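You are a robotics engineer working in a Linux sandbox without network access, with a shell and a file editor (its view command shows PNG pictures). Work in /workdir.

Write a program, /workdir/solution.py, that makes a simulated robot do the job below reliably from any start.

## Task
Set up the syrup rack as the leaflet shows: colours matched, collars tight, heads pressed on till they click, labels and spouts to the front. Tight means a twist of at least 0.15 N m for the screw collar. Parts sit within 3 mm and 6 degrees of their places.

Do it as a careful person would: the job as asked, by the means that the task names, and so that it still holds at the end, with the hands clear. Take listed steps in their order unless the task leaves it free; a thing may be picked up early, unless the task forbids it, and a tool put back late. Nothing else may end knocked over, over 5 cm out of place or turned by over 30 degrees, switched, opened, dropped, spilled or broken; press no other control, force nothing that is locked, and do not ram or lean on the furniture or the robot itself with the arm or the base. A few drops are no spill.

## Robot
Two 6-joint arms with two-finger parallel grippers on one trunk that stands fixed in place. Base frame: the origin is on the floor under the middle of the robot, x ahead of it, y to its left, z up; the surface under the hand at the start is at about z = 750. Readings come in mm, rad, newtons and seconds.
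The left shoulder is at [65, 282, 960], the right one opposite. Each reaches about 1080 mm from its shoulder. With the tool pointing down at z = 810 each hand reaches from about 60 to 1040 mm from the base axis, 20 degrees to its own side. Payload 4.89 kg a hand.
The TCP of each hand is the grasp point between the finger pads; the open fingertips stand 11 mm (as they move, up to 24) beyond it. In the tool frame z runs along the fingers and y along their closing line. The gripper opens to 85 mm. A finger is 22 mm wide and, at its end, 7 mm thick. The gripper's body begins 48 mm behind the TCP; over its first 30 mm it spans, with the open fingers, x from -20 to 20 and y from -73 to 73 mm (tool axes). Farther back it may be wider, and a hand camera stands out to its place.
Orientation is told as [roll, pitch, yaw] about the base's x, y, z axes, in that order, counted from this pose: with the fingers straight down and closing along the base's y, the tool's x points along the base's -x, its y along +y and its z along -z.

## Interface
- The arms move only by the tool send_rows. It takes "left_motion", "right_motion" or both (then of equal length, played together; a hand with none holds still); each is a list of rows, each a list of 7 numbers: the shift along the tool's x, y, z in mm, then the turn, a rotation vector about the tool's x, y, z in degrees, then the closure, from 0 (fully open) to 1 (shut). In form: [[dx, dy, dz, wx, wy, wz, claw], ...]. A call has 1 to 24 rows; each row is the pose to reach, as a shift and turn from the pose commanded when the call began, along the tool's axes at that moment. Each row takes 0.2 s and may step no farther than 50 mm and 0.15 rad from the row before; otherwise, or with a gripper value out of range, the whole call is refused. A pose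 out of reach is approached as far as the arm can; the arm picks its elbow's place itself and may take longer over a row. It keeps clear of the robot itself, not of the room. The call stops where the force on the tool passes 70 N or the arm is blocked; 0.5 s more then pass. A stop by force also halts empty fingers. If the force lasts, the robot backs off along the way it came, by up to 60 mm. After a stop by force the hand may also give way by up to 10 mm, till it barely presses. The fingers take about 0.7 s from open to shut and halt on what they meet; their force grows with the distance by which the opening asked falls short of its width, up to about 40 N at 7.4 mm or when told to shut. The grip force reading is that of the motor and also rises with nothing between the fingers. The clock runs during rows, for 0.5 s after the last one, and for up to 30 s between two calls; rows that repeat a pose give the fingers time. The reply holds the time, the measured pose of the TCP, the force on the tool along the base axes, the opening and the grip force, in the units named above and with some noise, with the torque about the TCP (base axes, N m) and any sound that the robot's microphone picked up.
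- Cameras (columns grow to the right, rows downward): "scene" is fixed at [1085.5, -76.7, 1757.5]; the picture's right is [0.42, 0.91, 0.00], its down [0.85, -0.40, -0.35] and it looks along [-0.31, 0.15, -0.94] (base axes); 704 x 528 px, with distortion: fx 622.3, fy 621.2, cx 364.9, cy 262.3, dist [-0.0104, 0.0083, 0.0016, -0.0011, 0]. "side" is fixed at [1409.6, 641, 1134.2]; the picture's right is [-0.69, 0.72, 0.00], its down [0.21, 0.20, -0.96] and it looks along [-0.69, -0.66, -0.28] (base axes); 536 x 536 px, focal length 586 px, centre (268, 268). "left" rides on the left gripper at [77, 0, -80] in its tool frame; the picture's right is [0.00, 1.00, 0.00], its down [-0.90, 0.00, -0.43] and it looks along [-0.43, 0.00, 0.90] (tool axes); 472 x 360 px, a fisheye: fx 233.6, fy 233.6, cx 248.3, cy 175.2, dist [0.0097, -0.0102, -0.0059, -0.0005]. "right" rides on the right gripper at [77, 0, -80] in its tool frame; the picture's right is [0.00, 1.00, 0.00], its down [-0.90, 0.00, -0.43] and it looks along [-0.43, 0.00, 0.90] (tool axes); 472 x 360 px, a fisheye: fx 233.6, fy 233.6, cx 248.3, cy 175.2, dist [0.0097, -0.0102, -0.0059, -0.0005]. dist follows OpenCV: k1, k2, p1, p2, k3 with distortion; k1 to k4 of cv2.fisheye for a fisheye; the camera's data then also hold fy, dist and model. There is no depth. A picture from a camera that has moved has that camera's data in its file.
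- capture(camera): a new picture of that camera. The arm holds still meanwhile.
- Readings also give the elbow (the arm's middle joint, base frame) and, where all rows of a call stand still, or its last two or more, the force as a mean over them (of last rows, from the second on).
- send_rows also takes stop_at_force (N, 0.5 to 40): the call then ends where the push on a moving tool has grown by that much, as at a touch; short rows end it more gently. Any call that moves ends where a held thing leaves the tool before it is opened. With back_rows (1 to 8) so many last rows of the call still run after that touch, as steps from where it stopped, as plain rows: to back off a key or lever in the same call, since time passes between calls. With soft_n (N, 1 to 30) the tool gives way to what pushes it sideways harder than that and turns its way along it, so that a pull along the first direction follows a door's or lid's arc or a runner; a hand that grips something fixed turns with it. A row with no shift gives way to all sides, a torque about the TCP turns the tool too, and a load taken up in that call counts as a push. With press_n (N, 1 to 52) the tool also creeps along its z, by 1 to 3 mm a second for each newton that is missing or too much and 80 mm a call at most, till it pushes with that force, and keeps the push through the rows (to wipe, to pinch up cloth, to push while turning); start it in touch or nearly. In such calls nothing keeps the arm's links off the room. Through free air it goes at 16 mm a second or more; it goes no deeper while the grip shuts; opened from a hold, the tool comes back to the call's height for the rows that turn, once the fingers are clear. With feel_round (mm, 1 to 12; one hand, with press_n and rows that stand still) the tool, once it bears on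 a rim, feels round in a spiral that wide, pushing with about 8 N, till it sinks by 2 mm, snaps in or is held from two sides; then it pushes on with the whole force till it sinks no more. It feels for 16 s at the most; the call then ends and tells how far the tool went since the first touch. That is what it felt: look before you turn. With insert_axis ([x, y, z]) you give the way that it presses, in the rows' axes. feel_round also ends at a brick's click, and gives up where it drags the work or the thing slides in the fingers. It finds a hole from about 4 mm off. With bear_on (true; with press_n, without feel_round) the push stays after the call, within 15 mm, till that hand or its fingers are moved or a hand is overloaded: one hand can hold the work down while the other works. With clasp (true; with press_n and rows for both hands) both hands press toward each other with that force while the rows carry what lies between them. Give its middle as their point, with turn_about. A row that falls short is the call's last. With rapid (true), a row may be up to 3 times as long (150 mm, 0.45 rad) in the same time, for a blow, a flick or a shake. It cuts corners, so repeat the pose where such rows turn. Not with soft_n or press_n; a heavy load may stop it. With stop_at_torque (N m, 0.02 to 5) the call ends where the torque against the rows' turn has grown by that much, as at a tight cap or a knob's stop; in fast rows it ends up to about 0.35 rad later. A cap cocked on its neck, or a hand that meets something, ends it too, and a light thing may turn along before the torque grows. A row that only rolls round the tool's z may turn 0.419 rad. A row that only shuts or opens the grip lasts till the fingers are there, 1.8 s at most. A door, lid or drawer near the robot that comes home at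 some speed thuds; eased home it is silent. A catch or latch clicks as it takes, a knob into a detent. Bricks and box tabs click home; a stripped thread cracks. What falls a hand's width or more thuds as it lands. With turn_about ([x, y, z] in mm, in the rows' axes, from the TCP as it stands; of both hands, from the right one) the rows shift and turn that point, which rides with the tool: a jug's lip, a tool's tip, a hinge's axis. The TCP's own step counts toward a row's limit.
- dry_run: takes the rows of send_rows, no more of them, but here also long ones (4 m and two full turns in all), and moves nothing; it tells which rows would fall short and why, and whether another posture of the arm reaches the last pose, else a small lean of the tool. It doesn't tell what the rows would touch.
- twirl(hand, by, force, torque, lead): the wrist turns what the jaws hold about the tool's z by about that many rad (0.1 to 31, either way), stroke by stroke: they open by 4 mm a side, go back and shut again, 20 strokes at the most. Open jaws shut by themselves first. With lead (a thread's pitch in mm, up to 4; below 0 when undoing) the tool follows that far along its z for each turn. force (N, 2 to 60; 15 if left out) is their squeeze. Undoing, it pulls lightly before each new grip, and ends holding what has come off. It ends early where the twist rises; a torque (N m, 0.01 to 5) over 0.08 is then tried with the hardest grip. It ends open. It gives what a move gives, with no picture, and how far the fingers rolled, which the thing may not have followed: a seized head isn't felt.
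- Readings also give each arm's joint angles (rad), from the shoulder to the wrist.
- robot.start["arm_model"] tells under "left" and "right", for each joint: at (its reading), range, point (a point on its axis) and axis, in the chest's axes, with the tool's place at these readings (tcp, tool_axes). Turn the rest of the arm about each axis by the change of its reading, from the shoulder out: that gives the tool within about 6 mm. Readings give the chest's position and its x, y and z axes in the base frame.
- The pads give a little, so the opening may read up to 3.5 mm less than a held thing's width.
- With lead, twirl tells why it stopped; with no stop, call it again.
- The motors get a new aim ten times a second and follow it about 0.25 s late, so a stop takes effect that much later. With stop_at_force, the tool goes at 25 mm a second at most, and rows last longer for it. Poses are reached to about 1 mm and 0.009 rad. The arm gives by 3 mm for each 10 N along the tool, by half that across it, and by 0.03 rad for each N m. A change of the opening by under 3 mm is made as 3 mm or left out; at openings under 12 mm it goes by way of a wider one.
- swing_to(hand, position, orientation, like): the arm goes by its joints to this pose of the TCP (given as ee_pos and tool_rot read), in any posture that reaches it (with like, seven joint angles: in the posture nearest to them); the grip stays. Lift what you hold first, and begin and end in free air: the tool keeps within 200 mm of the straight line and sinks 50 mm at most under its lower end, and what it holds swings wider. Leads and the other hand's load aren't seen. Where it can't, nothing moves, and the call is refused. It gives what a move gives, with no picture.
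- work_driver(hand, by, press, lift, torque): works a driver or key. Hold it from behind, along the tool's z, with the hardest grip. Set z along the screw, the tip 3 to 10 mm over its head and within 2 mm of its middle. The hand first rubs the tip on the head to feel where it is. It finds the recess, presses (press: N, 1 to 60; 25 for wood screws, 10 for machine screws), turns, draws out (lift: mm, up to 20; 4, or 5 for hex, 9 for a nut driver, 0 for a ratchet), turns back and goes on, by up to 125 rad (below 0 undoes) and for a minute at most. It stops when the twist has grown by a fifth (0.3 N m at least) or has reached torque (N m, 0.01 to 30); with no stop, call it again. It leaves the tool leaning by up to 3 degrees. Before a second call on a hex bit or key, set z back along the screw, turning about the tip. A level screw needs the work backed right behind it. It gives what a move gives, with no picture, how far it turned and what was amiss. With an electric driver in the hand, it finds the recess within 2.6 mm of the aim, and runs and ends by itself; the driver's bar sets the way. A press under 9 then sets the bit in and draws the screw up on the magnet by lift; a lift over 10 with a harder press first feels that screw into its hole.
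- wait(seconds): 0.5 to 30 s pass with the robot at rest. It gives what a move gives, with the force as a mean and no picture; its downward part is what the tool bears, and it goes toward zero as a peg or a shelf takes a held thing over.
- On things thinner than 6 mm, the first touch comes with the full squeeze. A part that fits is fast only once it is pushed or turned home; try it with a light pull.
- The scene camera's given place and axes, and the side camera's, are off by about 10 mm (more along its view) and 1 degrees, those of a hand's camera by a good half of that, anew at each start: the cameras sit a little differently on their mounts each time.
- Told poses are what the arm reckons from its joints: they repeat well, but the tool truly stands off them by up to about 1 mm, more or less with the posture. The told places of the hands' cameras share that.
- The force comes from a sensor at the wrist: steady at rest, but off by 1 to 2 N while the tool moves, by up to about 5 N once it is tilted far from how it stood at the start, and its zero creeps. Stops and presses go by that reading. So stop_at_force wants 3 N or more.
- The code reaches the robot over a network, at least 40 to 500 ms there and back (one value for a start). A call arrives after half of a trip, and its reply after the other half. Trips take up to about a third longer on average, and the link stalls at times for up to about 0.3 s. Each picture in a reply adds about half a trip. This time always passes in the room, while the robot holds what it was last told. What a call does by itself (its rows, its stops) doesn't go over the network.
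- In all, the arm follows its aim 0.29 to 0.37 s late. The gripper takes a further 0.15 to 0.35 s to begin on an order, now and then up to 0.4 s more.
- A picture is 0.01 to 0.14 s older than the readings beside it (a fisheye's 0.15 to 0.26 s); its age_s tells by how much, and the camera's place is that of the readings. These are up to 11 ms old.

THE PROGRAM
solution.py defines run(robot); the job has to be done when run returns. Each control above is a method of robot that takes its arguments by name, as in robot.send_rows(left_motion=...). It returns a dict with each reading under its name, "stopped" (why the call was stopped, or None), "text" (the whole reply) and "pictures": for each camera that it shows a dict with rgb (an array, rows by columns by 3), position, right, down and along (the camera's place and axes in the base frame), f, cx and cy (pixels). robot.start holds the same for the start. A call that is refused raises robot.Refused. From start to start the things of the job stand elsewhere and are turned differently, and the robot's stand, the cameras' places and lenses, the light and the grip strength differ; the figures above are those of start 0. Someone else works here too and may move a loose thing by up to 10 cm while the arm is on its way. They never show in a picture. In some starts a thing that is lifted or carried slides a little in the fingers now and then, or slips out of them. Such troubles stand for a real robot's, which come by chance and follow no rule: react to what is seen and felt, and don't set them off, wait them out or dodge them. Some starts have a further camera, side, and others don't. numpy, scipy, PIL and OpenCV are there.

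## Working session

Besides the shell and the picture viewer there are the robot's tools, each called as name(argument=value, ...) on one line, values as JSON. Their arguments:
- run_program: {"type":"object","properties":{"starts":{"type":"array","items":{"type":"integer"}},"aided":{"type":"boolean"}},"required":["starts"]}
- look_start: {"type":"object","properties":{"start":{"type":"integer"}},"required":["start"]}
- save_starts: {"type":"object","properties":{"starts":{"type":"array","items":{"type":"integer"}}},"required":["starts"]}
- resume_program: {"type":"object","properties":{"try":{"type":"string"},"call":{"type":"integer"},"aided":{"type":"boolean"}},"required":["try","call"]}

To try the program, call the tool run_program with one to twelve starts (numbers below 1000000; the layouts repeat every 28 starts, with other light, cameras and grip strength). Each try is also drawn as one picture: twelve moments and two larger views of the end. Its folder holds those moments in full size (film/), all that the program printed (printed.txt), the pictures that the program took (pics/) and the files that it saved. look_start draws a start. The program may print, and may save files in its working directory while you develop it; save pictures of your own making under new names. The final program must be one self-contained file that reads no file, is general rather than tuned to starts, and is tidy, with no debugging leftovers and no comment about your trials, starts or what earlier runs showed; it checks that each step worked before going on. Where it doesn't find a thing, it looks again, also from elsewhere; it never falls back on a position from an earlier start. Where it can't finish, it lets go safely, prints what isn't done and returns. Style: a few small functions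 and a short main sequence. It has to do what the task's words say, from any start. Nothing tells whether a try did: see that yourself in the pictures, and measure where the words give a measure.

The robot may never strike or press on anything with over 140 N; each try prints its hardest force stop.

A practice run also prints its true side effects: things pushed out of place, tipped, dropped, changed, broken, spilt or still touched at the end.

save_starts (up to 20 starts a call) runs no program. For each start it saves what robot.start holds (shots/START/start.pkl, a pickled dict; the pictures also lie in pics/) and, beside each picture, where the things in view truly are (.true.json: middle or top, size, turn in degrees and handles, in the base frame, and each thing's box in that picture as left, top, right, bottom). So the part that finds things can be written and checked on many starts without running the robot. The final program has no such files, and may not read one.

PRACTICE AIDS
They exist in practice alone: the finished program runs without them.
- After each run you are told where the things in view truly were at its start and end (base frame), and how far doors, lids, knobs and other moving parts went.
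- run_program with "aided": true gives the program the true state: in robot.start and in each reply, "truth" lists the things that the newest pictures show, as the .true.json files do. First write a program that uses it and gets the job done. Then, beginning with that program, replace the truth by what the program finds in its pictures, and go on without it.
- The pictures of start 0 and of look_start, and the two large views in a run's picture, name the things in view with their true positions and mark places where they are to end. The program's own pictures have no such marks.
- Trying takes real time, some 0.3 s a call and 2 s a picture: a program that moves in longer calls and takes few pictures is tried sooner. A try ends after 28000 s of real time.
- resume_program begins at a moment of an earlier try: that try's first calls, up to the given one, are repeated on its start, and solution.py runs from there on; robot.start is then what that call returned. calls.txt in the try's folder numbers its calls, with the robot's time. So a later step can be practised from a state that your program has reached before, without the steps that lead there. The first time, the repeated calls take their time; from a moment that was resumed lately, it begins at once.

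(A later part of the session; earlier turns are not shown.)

run_program(starts=[0,1,2,3,4,5,6,7,8,9,10,11], aided=true)

```text
start 0: the program ran to its end; ended at 110 s after 77 calls; force stops 0; side effects: none; picture: runs/011_start0/film.png
truly, at the start (base frame, mm): syrup rack middle [838.0, -17.0, 768.0], turned 161.0 degrees; vanilla flask middle [895.0, -273.0, 825.0], turned 0.0 degrees; cream pump middle [745.0, 260.0, 840.0], turned 90.0 degrees; caramel flask middle [638.0, -237.0, 817.0], turned 85.0 degrees; orange pump middle [745.0, 332.0, 840.0], turned 90.0 degrees; mint flask middle [809.0, -236.0, 825.0], turned 16.0 degrees; green pump middle [745.0, 188.0, 840.0], turned 90.0 degrees; screw collar middle [915.0, 188.0, 766.0], turned 90.0 degrees; cream pump head middle [844.0, 332.0, 768.0], turned 90.0 degrees; screw collar middle [915.0, 260.0, 766.0], turned 90.0 degrees; orange pump head middle [844.0, 188.0, 768.0], turned 90.0 degrees; screw collar middle [915.0, 332.0, 766.0], turned 90.0 degrees; green pump head middle [844.0, 260.0, 768.0], turned 90.0 degrees; coffee cup middle [520.0, 289.0, 784.0], turned 178.0 degrees; leaflet middle [546.0, -7.0, 883.0], turned 89.0 degrees; wide draining board middle [830.0, 260.0, 814.0], turned 90.0 degrees
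truly, at the end (base frame, mm): syrup rack middle [838.0, -17.0, 768.0], turned 161.0 degrees; vanilla flask middle [895.0, -273.0, 825.0], turned 0.0 degrees; cream pump middle [745.0, 260.0, 840.0], turned 90.0 degrees; caramel flask middle [638.0, -237.0, 817.0], turned 85.0 degrees; orange pump middle [745.0, 332.0, 840.0], turned 90.0 degrees; mint flask middle [809.0, -236.0, 825.0], turned 16.0 degrees; green pump middle [745.0, 188.0, 840.0], turned 90.0 degrees; screw collar middle [915.0, 188.0, 766.0], turned 90.0 degrees; cream pump head middle [844.0, 332.0, 768.0], turned 90.0 degrees; screw collar middle [915.0, 260.0, 766.0], turned 90.0 degrees; orange pump head middle [844.0, 188.0, 768.0], turned 90.0 degrees; screw collar middle [915.0, 332.0, 766.0], turned 90.0 degrees; green pump head middle [844.0, 260.0, 768.0], turned 90.0 degrees; saucer middle [564.0, 453.0, 761.0], turned -79.0 degrees; wooden tray middle [518.0, -391.0, 757.0], turned 91.0 degrees; coffee cup middle [520.0, 289.0, 784.0], turned 178.0 degrees

start 1: the program ran to its end; ended at 109 s after 77 calls; force stops 0; side effects: none; picture: runs/011_start1/film.png
truly, at the start (base frame, mm): syrup rack middle [711.0, -7.0, 768.0], turned -96.0 degrees; vanilla flask middle [833.0, -225.0, 825.0], turned 63.0 degrees; cream pump middle [645.0, 260.0, 840.0], turned 90.0 degrees; caramel flask middle [610.0, -302.0, 825.0], turned 121.0 degrees; orange pump middle [645.0, 332.0, 840.0], turned 90.0 degrees; mint flask middle [721.0, -214.0, 825.0], turned -95.0 degrees; green pump middle [645.0, 188.0, 840.0], turned 90.0 degrees; screw collar middle [815.0, 188.0, 766.0], turned 90.0 degrees; cream pump head middle [744.0, 332.0, 768.0], turned 90.0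 degrees; screw collar middle [815.0, 260.0, 766.0], turned 90.0 degrees; orange pump head middle [756.0, 185.0, 768.0], turned 7.0 degrees; screw collar middle [806.0, 320.0, 766.0], turned -72.0 degrees; green pump head middle [744.0, 260.0, 768.0], turned 90.0 degrees; coffee cup middle [473.0, 287.0, 784.0], turned -175.0 degrees; wide draining board middle [730.0, 260.0, 814.0], turned 90.0 degrees; leaflet middle [440.0, 0.0, 883.0], turned 90.0 degrees
truly, at the end (base frame, mm): syrup rack middle [711.0, -7.0, 768.0], turned -96.0 degrees; vanilla flask middle [833.0, -225.0, 825.0], turned 63.0 degrees; cream pump middle [645.0, 260.0, 840.0], turned 90.0 degrees; caramel flask middle [610.0, -302.0, 825.0], turned 121.0 degrees; orange pump middle [645.0, 332.0, 840.0], turned 90.0 degrees; mint flask middle [721.0, -214.0, 825.0], turned -95.0 degrees; green pump middle [645.0, 188.0, 840.0], turned 90.0 degrees; screw collar middle [815.0, 188.0, 766.0], turned 90.0 degrees; cream pump head middle [744.0, 332.0, 768.0], turned 90.0 degrees; screw collar middle [815.0, 260.0, 766.0], turned 90.0 degrees; orange pump head middle [756.0, 185.0, 768.0], turned 7.0 degrees; screw collar middle [806.0, 320.0, 766.0], turned -72.0 degrees; green pump head middle [744.0, 260.0, 768.0], turned 90.0 degrees; saucer middle [432.0, 475.0, 761.0], turned -91.0 degrees; wooden tray middle [415.0, -400.0, 757.0], turned 97.0 degrees; coffee cup middle [473.0, 287.0, 784.0], turned -175.0 degrees

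start 2: the program ran to its end; ended at 138 s after 77 calls; force stops 0; side effects: none; picture: runs/011_start2/film.png
truly, at the start (base frame, mm): syrup rack middle [725.0, 120.0, 768.0], turned -151.0 degrees; vanilla flask middle [718.0, -178.0, 825.0], turned 66.0 degrees; cream pump middle [645.0, 360.0, 840.0], turned 90.0 degrees; caramel flask middle [596.0, -136.0, 825.0], turned 58.0 degrees; orange pump middle [645.0, 432.0, 840.0], turned 90.0 degrees; mint flask middle [721.0, -88.0, 825.0], turned -16.0 degrees; green pump middle [645.0, 288.0, 840.0], turned 90.0 degrees; screw collar middle [815.0, 288.0, 766.0], turned 90.0 degrees; cream pump head middle [744.0, 432.0, 768.0], turned 90.0 degrees; screw collar middle [815.0, 360.0, 766.0], turned 90.0 degrees; orange pump head middle [744.0, 288.0, 768.0], turned 90.0 degrees; screw collar middle [815.0, 432.0, 766.0], turned 90.0 degrees; green pump head middle [741.0, 366.0, 768.0], turned -147.0 degrees; coffee cup middle [468.0, 383.0, 784.0], turned 177.0 degrees; leaflet middle [440.0, 100.0, 883.0], turned 90.0 degrees; saucer middle [486.0, 570.0, 761.0], turned -68.0 degrees
truly, at the end (base frame, mm): syrup rack middle [725.0, 120.0, 768.0], turned -151.0 degrees; vanilla flask middle [718.0, -178.0, 825.0], turned 66.0 degrees; cream pump middle [645.0, 360.0, 840.0], turned 90.0 degrees; caramel flask middle [596.0, -136.0, 825.0], turned 58.0 degrees; orange pump middle [645.0, 432.0, 840.0], turned 90.0 degrees; mint flask middle [721.0, -88.0, 825.0], turned -16.0 degrees; green pump middle [645.0, 288.0, 840.0], turned 90.0 degrees; screw collar middle [815.0, 288.0, 766.0], turned 90.0 degrees; cream pump head middle [744.0, 432.0, 768.0], turned 90.0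 degrees; screw collar middle [815.0, 360.0, 766.0], turned 90.0 degrees; orange pump head middle [744.0, 288.0, 768.0], turned 90.0 degrees; screw collar middle [815.0, 432.0, 766.0], turned 90.0 degrees; green pump head middle [741.0, 366.0, 768.0], turned -147.0 degrees; coffee cup middle [468.0, 383.0, 784.0], turned 177.0 degrees; saucer middle [486.0, 570.0, 761.0], turned -68.0 degrees; wooden tray middle [417.0, -289.0, 757.0], turned 87.0 degrees

start 3: the program ran to its end; ended at 113 s after 77 calls; force stops 0; side effects: none; picture: runs/011_start3/film.png
truly, at the start (base frame, mm): syrup rack middle [769.0, -99.0, 768.0], turned 17.0 degrees; vanilla flask middle [817.0, -289.0, 825.0], turned 167.0 degrees; cream pump middle [695.0, 160.0, 840.0], turned 90.0 degrees; caramel flask middle [696.0, -479.0, 775.0], turned -88.0 degrees; orange pump middle [695.0, 232.0, 840.0], turned 90.0 degrees; mint flask middle [798.0, -487.0, 775.0], turned 98.0 degrees; green pump middle [695.0, 88.0, 840.0], turned 90.0 degrees; screw collar middle [865.0, 88.0, 766.0], turned 90.0 degrees; cream pump head middle [794.0, 232.0, 768.0], turned 90.0 degrees; screw collar middle [865.0, 160.0, 766.0], turned 90.0 degrees; orange pump head middle [794.0, 88.0, 768.0], turned 90.0 degrees; screw collar middle [865.0, 232.0, 766.0], turned 90.0 degrees; green pump head middle [804.0, 179.0, 768.0], turned 175.0 degrees; coffee cup middle [476.0, 185.0, 784.0], turned -175.0 degrees; saucer middle [523.0, 362.0, 761.0], turned -95.0 degrees; leaflet middle [503.0, -125.0, 883.0], turned 93.0 degrees
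truly, at the end (base frame, mm): syrup rack middle [769.0, -99.0, 768.0], turned 17.0 degrees; vanilla flask middle [817.0, -289.0, 825.0], turned 167.0 degrees; cream pump middle [695.0, 160.0, 840.0], turned 90.0 degrees; caramel flask middle [696.0, -479.0, 775.0], turned -88.0 degrees; orange pump middle [695.0, 232.0, 840.0], turned 90.0 degrees; mint flask middle [798.0, -487.0, 775.0], turned 98.0 degrees; green pump middle [695.0, 88.0, 840.0], turned 90.0 degrees; screw collar middle [865.0, 88.0, 766.0], turned 90.0 degrees; cream pump head middle [794.0, 232.0, 768.0], turned 90.0 degrees; screw collar middle [865.0, 160.0, 766.0], turned 90.0 degrees; orange pump head middle [794.0, 88.0, 768.0], turned 90.0 degrees; screw collar middle [865.0, 232.0, 766.0], turned 90.0 degrees; green pump head middle [804.0, 179.0, 768.0], turned 175.0 degrees; wooden tray middle [417.0, -513.0, 757.0], turned 93.0 degrees; saucer middle [523.0, 362.0, 761.0], turned -95.0 degrees; coffee cup middle [476.0, 185.0, 784.0], turned -175.0 degrees

start 4: the program ran to its end; ended at 113 s after 77 calls; force stops 0; side effects: none; picture: runs/011_start4/film.png
truly, at the start (base frame, mm): syrup rack middle [692.0, -108.0, 768.0], turned -37.0 degrees; vanilla flask middle [745.0, -285.0, 825.0], turned -178.0 degrees; cream pump middle [645.0, 160.0, 840.0], turned 90.0 degrees; caramel flask middle [642.0, -283.0, 825.0], turned 25.0 degrees; orange pump middle [645.0, 232.0, 840.0], turned 90.0 degrees; mint flask middle [703.0, -366.0, 825.0], turned 64.0 degrees; green pump middle [645.0, 88.0, 840.0], turned 90.0 degrees; screw collar middle [815.0, 88.0, 766.0], turned 90.0 degrees; cream pump head middle [744.0, 232.0, 768.0], turned 90.0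 degrees; screw collar middle [815.0, 160.0, 766.0], turned 90.0 degrees; orange pump head middle [741.0, 108.0, 768.0], turned -115.0 degrees; screw collar middle [820.0, 243.0, 766.0], turned -149.0 degrees; green pump head middle [744.0, 160.0, 768.0], turned 90.0 degrees; narrow draining board middle [687.0, -313.0, 753.0], turned 90.0 degrees; wide draining board middle [730.0, 160.0, 814.0], turned 90.0 degrees; coffee cup middle [415.0, 188.0, 784.0], turned 176.0 degrees
truly, at the end (base frame, mm): syrup rack middle [692.0, -108.0, 768.0], turned -37.0 degrees; vanilla flask middle [745.0, -285.0, 825.0], turned -178.0 degrees; cream pump middle [645.0, 160.0, 840.0], turned 90.0 degrees; caramel flask middle [642.0, -283.0, 825.0], turned 25.0 degrees; orange pump middle [645.0, 232.0, 840.0], turned 90.0 degrees; mint flask middle [703.0, -366.0, 825.0], turned 64.0 degrees; green pump middle [645.0, 88.0, 840.0], turned 90.0 degrees; screw collar middle [815.0, 88.0, 766.0], turned 90.0 degrees; cream pump head middle [744.0, 232.0, 768.0], turned 90.0 degrees; screw collar middle [815.0, 160.0, 766.0], turned 90.0 degrees; orange pump head middle [741.0, 108.0, 768.0], turned -115.0 degrees; screw collar middle [820.0, 243.0, 766.0], turned -149.0 degrees; green pump head middle [744.0, 160.0, 768.0], turned 90.0 degrees; saucer middle [445.0, 363.0, 761.0], turned -93.0 degrees; wooden tray middle [402.0, -530.0, 757.0], turned 91.0 degrees; coffee cup middle [415.0, 188.0, 784.0], turned 176.0 degrees

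start 5: the program ran to its end; ended at 119 s after 77 calls; force stops 0; side effects: none; picture: runs/011_start5/film.png
truly, at the start (base frame, mm): syrup rack middle [710.0, -82.0, 768.0], turned -134.0 degrees; vanilla flask middle [848.0, -245.0, 825.0], turned 168.0 degrees; cream pump middle [645.0, 210.0, 840.0], turned 90.0 degrees; caramel flask middle [629.0, -342.0, 825.0], turned -99.0 degrees; orange pump middle [645.0, 282.0, 840.0], turned 90.0 degrees; mint flask middle [728.0, -276.0, 825.0], turned -17.0 degrees; green pump middle [645.0, 138.0, 840.0], turned 90.0 degrees; screw collar middle [815.0, 138.0, 766.0], turned 90.0 degrees; cream pump head middle [744.0, 282.0, 768.0], turned 90.0 degrees; screw collar middle [832.0, 209.0, 766.0], turned 12.0 degrees; orange pump head middle [744.0, 138.0, 768.0], turned 90.0 degrees; screw collar middle [815.0, 282.0, 766.0], turned 90.0 degrees; green pump head middle [718.0, 221.0, 768.0], turned 52.0 degrees; leaflet middle [455.0, -72.0, 883.0], turned 88.0 degrees; wide draining board middle [730.0, 210.0, 814.0], turned 90.0 degrees; coffee cup middle [389.0, 236.0, 784.0], turned -176.0 degrees
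truly, at the end (base frame, mm): syrup rack middle [710.0, -82.0, 768.0], turned -134.0 degrees; vanilla flask middle [848.0, -245.0, 825.0], turned 168.0 degrees; cream pump middle [645.0, 210.0, 840.0], turned 90.0 degrees; caramel flask middle [629.0, -342.0, 825.0], turned -99.0 degrees; orange pump middle [645.0, 282.0, 840.0], turned 90.0 degrees; mint flask middle [728.0, -276.0, 825.0], turned -17.0 degrees; green pump middle [645.0, 138.0, 840.0], turned 90.0 degrees; screw collar middle [815.0, 138.0, 766.0], turned 90.0 degrees; cream pump head middle [744.0, 282.0, 768.0], turned 90.0 degrees; screw collar middle [832.0, 209.0, 766.0], turned 12.0 degrees; orange pump head middle [744.0, 138.0, 768.0], turned 90.0 degrees; screw collar middle [815.0, 282.0, 766.0], turned 90.0 degrees; green pump head middle [718.0, 221.0, 768.0], turned 52.0 degrees; saucer middle [415.0, 428.0, 761.0], turned -83.0 degrees; wooden tray middle [381.0, -471.0, 757.0], turned 93.0 degrees; coffee cup middle [389.0, 236.0, 784.0], turned -176.0 degrees

start 6: the program ran to its end; ended at 119 s after 77 calls; force stops 0; side effects: none; picture: runs/011_start6/film.png
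truly, at the start (base frame, mm): syrup rack middle [707.0, -122.0, 768.0], turned -130.0 degrees; vanilla flask middle [857.0, -376.0, 825.0], turned -78.0 degrees; cream pump middle [645.0, 160.0, 840.0], turned 90.0 degrees; caramel flask middle [626.0, -394.0, 825.0], turned 81.0 degrees; orange pump middle [645.0, 232.0, 840.0], turned 90.0 degrees; mint flask middle [731.0, -377.0, 825.0], turned 101.0 degrees; green pump middle [645.0, 88.0, 840.0], turned 90.0 degrees; screw collar middle [815.0, 88.0, 766.0], turned 90.0 degrees; cream pump head middle [744.0, 232.0, 768.0], turned 90.0 degrees; screw collar middle [815.0, 160.0, 766.0], turned 90.0 degrees; orange pump head middle [744.0, 88.0, 768.0], turned 90.0 degrees; screw collar middle [815.0, 232.0, 766.0], turned 90.0 degrees; green pump head middle [744.0, 160.0, 768.0], turned 90.0 degrees; narrow draining board middle [731.0, -377.0, 753.0], turned 101.0 degrees; coffee cup middle [427.0, 188.0, 784.0], turned 175.0 degrees; leaflet middle [451.0, -113.0, 883.0], turned 87.0 degrees
truly, at the end (base frame, mm): syrup rack middle [707.0, -122.0, 768.0], turned -130.0 degrees; vanilla flask middle [857.0, -376.0, 825.0], turned -78.0 degrees; cream pump middle [645.0, 160.0, 840.0], turned 90.0 degrees; caramel flask middle [626.0, -394.0, 825.0], turned 81.0 degrees; orange pump middle [645.0, 232.0, 840.0], turned 90.0 degrees; mint flask middle [731.0, -377.0, 825.0], turned 101.0 degrees; green pump middle [645.0, 88.0, 840.0], turned 90.0 degrees; screw collar middle [815.0, 88.0, 766.0], turned 90.0 degrees; cream pump head middle [744.0, 232.0, 768.0], turned 90.0 degrees; screw collar middle [815.0, 160.0, 766.0], turned 90.0 degrees; orange pump head middle [744.0, 88.0, 768.0], turned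 90.0 degrees; screw collar middle [815.0, 232.0, 766.0], turned 90.0 degrees; green pump head middle [744.0, 160.0, 768.0], turned 90.0 degrees; saucer middle [410.0, 368.0, 761.0], turned -97.0 degrees; wooden tray middle [429.0, -512.0, 757.0], turned 86.0 degrees; coffee cup middle [427.0, 188.0, 784.0], turned 175.0 degrees

start 7: the program ran to its end; ended at 113 s after 77 calls; force stops 0; side effects: none; picture: runs/011_start7/film.png
truly, at the start (base frame, mm): syrup rack middle [791.0, 74.0, 768.0], turned 90.0 degrees; vanilla flask middle [894.0, -174.0, 825.0], turned 54.0 degrees; cream pump middle [695.0, 360.0, 840.0], turned 90.0 degrees; caramel flask middle [675.0, -193.0, 825.0], turned -90.0 degrees; orange pump middle [695.0, 432.0, 840.0], turned 90.0 degrees; mint flask middle [729.0, -286.0, 775.0], turned 69.0 degrees; green pump middle [695.0, 288.0, 840.0], turned 90.0 degrees; screw collar middle [865.0, 288.0, 766.0], turned 90.0 degrees; cream pump head middle [790.0, 447.0, 768.0], turned -140.0 degrees; screw collar middle [865.0, 360.0, 766.0], turned 90.0 degrees; orange pump head middle [794.0, 288.0, 768.0], turned 90.0 degrees; screw collar middle [877.0, 437.0, 766.0], turned 35.0 degrees; green pump head middle [799.0, 364.0, 768.0], turned -46.0 degrees; coffee cup middle [459.0, 388.0, 784.0], turned -179.0 degrees; saucer middle [456.0, 540.0, 761.0], turned -85.0 degrees; wide draining board middle [780.0, 360.0, 814.0], turned 90.0 degrees
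truly, at the end (base frame, mm): syrup rack middle [791.0, 74.0, 768.0], turned 90.0 degrees; vanilla flask middle [894.0, -174.0, 825.0], turned 54.0 degrees; cream pump middle [695.0, 360.0, 840.0], turned 90.0 degrees; caramel flask middle [675.0, -193.0, 825.0], turned -90.0 degrees; orange pump middle [695.0, 432.0, 840.0], turned 90.0 degrees; mint flask middle [729.0, -286.0, 775.0], turned 69.0 degrees; green pump middle [695.0, 288.0, 840.0], turned 90.0 degrees; screw collar middle [865.0, 288.0, 766.0], turned 90.0 degrees; cream pump head middle [790.0, 447.0, 768.0], turned -140.0 degrees; screw collar middle [865.0, 360.0, 766.0], turned 90.0 degrees; orange pump head middle [794.0, 288.0, 768.0], turned 90.0 degrees; screw collar middle [877.0, 437.0, 766.0], turned 35.0 degrees; green pump head middle [799.0, 364.0, 768.0], turned -46.0 degrees; coffee cup middle [459.0, 388.0, 784.0], turned -179.0 degrees; saucer middle [456.0, 540.0, 761.0], turned -85.0 degrees; cloth napkin middle [335.0, 429.0, 752.0], its own corners [[286.0, 490.0, 751.0], [280.0, 476.0, 753.0], [285.0, 478.0, 753.0], [286.0, 483.0, 755.0]], 28% lying open

start 8: the program ran to its end; ended at 99 s after 77 calls; force stops 0; side effects: none; picture: runs/011_start8/film.png
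truly, at the start (base frame, mm): syrup rack middle [713.0, 135.0, 768.0], turned -171.0 degrees; vanilla flask middle [782.0, -199.0, 825.0], turned -51.0 degrees; cream pump middle [645.0, 360.0, 840.0], turned 90.0 degrees; caramel flask middle [771.0, -106.0, 825.0], turned -105.0 degrees; orange pump middle [645.0, 432.0, 840.0], turned 90.0 degrees; mint flask middle [586.0, -182.0, 825.0], turned -89.0 degrees; green pump middle [645.0, 288.0, 840.0], turned 90.0 degrees; screw collar middle [815.0, 288.0, 766.0], turned 90.0 degrees; cream pump head middle [744.0, 454.0, 768.0], turned -107.0 degrees; screw collar middle [815.0, 360.0, 766.0], turned 90.0 degrees; orange pump head middle [744.0, 288.0, 768.0], turned 90.0 degrees; screw collar middle [815.0, 432.0, 766.0], turned 90.0 degrees; green pump head middle [744.0, 360.0, 768.0], turned 90.0 degrees; leaflet middle [440.0, 100.0, 883.0], turned 90.0 degrees; narrow draining board middle [705.0, -157.0, 753.0], turned 92.0 degrees; saucer middle [499.0, 549.0, 761.0], turned -92.0 degrees
truly, at the end (base frame, mm): syrup rack middle [713.0, 135.0, 768.0], turned -171.0 degrees; vanilla flask middle [782.0, -199.0, 825.0], turned -51.0 degrees; cream pump middle [645.0, 360.0, 840.0], turned 90.0 degrees; caramel flask middle [771.0, -106.0, 825.0], turned -105.0 degrees; orange pump middle [645.0, 432.0, 840.0], turned 90.0 degrees; mint flask middle [586.0, -182.0, 825.0], turned -89.0 degrees; green pump middle [645.0, 288.0, 840.0], turned 90.0 degrees; screw collar middle [815.0, 288.0, 766.0], turned 90.0 degrees; cream pump head middle [744.0, 454.0, 768.0], turned -107.0 degrees; screw collar middle [815.0, 360.0, 766.0], turned 90.0 degrees; orange pump head middle [744.0, 288.0, 768.0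], turned 90.0 degrees; screw collar middle [815.0, 432.0, 766.0], turned 90.0 degrees; green pump head middle [744.0, 360.0, 768.0], turned 90.0 degrees; coffee cup middle [389.0, 382.0, 784.0], turned 179.0 degrees; saucer middle [499.0, 549.0, 761.0], turned -92.0 degrees; wooden tray middle [407.0, -300.0, 757.0], turned 101.0 degrees

start 9: the program ran to its end; ended at 108 s after 77 calls; force stops 0; side effects: none; picture: runs/011_start9/film.png
truly, at the start (base frame, mm): syrup rack middle [699.0, 42.0, 768.0], turned -115.0 degrees; vanilla flask middle [779.0, -213.0, 825.0], turned 56.0 degrees; cream pump middle [645.0, 310.0, 840.0], turned 90.0 degrees; caramel flask middle [633.0, -239.0, 825.0], turned 65.0 degrees; orange pump middle [645.0, 382.0, 840.0], turned 90.0 degrees; mint flask middle [720.0, -133.0, 825.0], turned -157.0 degrees; green pump middle [645.0, 238.0, 840.0], turned 90.0 degrees; screw collar middle [824.0, 252.0, 766.0], turned -18.0 degrees; cream pump head middle [744.0, 382.0, 768.0], turned 90.0 degrees; screw collar middle [815.0, 310.0, 766.0], turned 90.0 degrees; orange pump head middle [744.0, 238.0, 768.0], turned 90.0 degrees; screw collar middle [815.0, 382.0, 766.0], turned 90.0 degrees; green pump head middle [744.0, 310.0, 768.0], turned 90.0 degrees; wide draining board middle [730.0, 310.0, 814.0], turned 90.0 degrees; coffee cup middle [413.0, 334.0, 784.0], turned -175.0 degrees; leaflet middle [440.0, 50.0, 883.0], turned 90.0 degrees
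truly, at the end (base frame, mm): syrup rack middle [699.0, 42.0, 768.0], turned -115.0 degrees; vanilla flask middle [779.0, -213.0, 825.0], turned 56.0 degrees; cream pump middle [645.0, 310.0, 840.0], turned 90.0 degrees; caramel flask middle [633.0, -239.0, 825.0], turned 65.0 degrees; orange pump middle [645.0, 382.0, 840.0], turned 90.0 degrees; mint flask middle [720.0, -133.0, 825.0], turned -157.0 degrees; green pump middle [645.0, 238.0, 840.0], turned 90.0 degrees; screw collar middle [824.0, 252.0, 766.0], turned -18.0 degrees; cream pump head middle [744.0, 382.0, 768.0], turned 90.0 degrees; screw collar middle [815.0, 310.0, 766.0], turned 90.0 degrees; orange pump head middle [744.0, 238.0, 768.0], turned 90.0 degrees; screw collar middle [815.0, 382.0, 766.0], turned 90.0 degrees; green pump head middle [744.0, 310.0, 768.0], turned 90.0 degrees; coffee cup middle [413.0, 334.0, 784.0], turned -175.0 degrees; saucer middle [406.0, 512.0, 761.0], turned -81.0 degrees; wooden tray middle [402.0, -332.0, 757.0], turned 89.0 degrees

start 10: the program ran to its end; ended at 137 s after 77 calls; force stops 0; side effects: none; picture: runs/011_start10/film.png
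truly, at the start (base frame, mm): syrup rack middle [850.0, 93.0, 768.0], turned 37.0 degrees; vanilla flask middle [923.0, -77.0, 823.0], turned 141.0 degrees; cream pump middle [745.0, 360.0, 840.0], turned 90.0 degrees; caramel flask middle [959.0, -187.0, 825.0], turned -99.0 degrees; orange pump middle [745.0, 432.0, 840.0], turned 90.0 degrees; mint flask middle [827.0, -287.0, 775.0], turned -177.0 degrees; green pump middle [745.0, 288.0, 840.0], turned 90.0 degrees; screw collar middle [915.0, 288.0, 766.0], turned 90.0 degrees; cream pump head middle [844.0, 432.0, 768.0], turned 90.0 degrees; screw collar middle [915.0, 360.0, 766.0], turned 90.0 degrees; orange pump head middle [844.0, 288.0, 768.0], turned 90.0 degrees; screw collar middle [915.0, 432.0, 766.0], turned 90.0 degrees; green pump head middle [836.0, 354.0, 768.0], turned -22.0 degrees; coffee cup middle [518.0, 381.0, 784.0], turned -179.0 degrees; leaflet middle [571.0, 99.0, 883.0], turned 88.0 degrees; cloth napkin middle [385.0, 429.0, 752.0], its own corners [[336.0, 490.0, 751.0], [330.0, 476.0, 753.0], [335.0, 478.0, 753.0], [336.0, 483.0, 755.0]], 28% lying open
truly, at the end (base frame, mm): syrup rack middle [850.0, 93.0, 768.0], turned 37.0 degrees; vanilla flask middle [923.0, -77.0, 823.0], turned 141.0 degrees; cream pump middle [745.0, 360.0, 840.0], turned 90.0 degrees; caramel flask middle [959.0, -187.0, 825.0], turned -99.0 degrees; orange pump middle [745.0, 432.0, 840.0], turned 90.0 degrees; mint flask middle [827.0, -287.0, 775.0], turned -177.0 degrees; green pump middle [745.0, 288.0, 840.0], turned 90.0 degrees; screw collar middle [915.0, 288.0, 766.0], turned 90.0 degrees; cream pump head middle [844.0, 432.0, 768.0], turned 90.0 degrees; screw collar middle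 [915.0, 360.0, 766.0], turned 90.0 degrees; orange pump head middle [844.0, 288.0, 768.0], turned 90.0 degrees; screw collar middle [915.0, 432.0, 766.0], turned 90.0 degrees; green pump head middle [836.0, 354.0, 768.0], turned -22.0 degrees; coffee cup middle [518.0, 381.0, 784.0], turned -179.0 degrees; cloth napkin middle [385.0, 429.0, 752.0], its own corners [[336.0, 490.0, 751.0], [330.0, 476.0, 753.0], [335.0, 478.0, 753.0], [336.0, 483.0, 755.0]], 28% lying open; saucer middle [521.0, 566.0, 761.0], turned -62.0 degrees

start 11: the program ran to its end; ended at 101 s after 77 calls; force stops 0; side effects: none; picture: runs/011_start11/film.png
truly, at the start (base frame, mm): syrup rack middle [728.0, -5.0, 768.0], turned 88.0 degrees; vanilla flask middle [814.0, -247.0, 825.0], turned 93.0 degrees; cream pump middle [645.0, 260.0, 840.0], turned 90.0 degrees; caramel flask middle [736.0, -318.0, 824.0], turned 125.0 degrees; orange pump middle [645.0, 332.0, 840.0], turned 90.0 degrees; mint flask middle [651.0, -116.0, 775.0], turned -152.0 degrees; green pump middle [645.0, 188.0, 840.0], turned 90.0 degrees; screw collar middle [815.0, 188.0, 766.0], turned 90.0 degrees; cream pump head middle [732.0, 331.0, 768.0], turned 128.0 degrees; screw collar middle [815.0, 260.0, 766.0], turned 90.0 degrees; orange pump head middle [744.0, 188.0, 768.0], turned 90.0 degrees; screw collar middle [815.0, 332.0, 766.0], turned 90.0 degrees; green pump head middle [744.0, 260.0, 768.0], turned 90.0 degrees; wide draining board middle [730.0, 260.0, 814.0], turned 90.0 degrees; leaflet middle [453.0, -15.0, 883.0], turned 89.0 degrees; coffee cup middle [426.0, 283.0, 784.0], turned 179.0 degrees
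truly, at the end (base frame, mm): syrup rack middle [728.0, -5.0, 768.0], turned 88.0 degrees; vanilla flask middle [814.0, -247.0, 825.0], turned 93.0 degrees; cream pump middle [645.0, 260.0, 840.0], turned 90.0 degrees; caramel flask middle [736.0, -318.0, 824.0], turned 125.0 degrees; orange pump middle [645.0, 332.0, 840.0], turned 90.0 degrees; mint flask middle [651.0, -116.0, 775.0], turned -152.0 degrees; green pump middle [645.0, 188.0, 840.0], turned 90.0 degrees; screw collar middle [815.0, 188.0, 766.0], turned 90.0 degrees; cream pump head middle [732.0, 331.0, 768.0], turned 128.0 degrees; screw collar middle [815.0, 260.0, 766.0], turned 90.0 degrees; orange pump head middle [744.0, 188.0, 768.0], turned 90.0 degrees; screw collar middle [815.0, 332.0, 766.0], turned 90.0 degrees; green pump head middle [744.0, 260.0, 768.0], turned 90.0 degrees; saucer middle [462.0, 462.0, 761.0], turned -69.0 degrees; wooden tray middle [404.0, -405.0, 757.0], turned 94.0 degrees; coffee cup middle [426.0, 283.0, 784.0], turned 179.0 degrees
```

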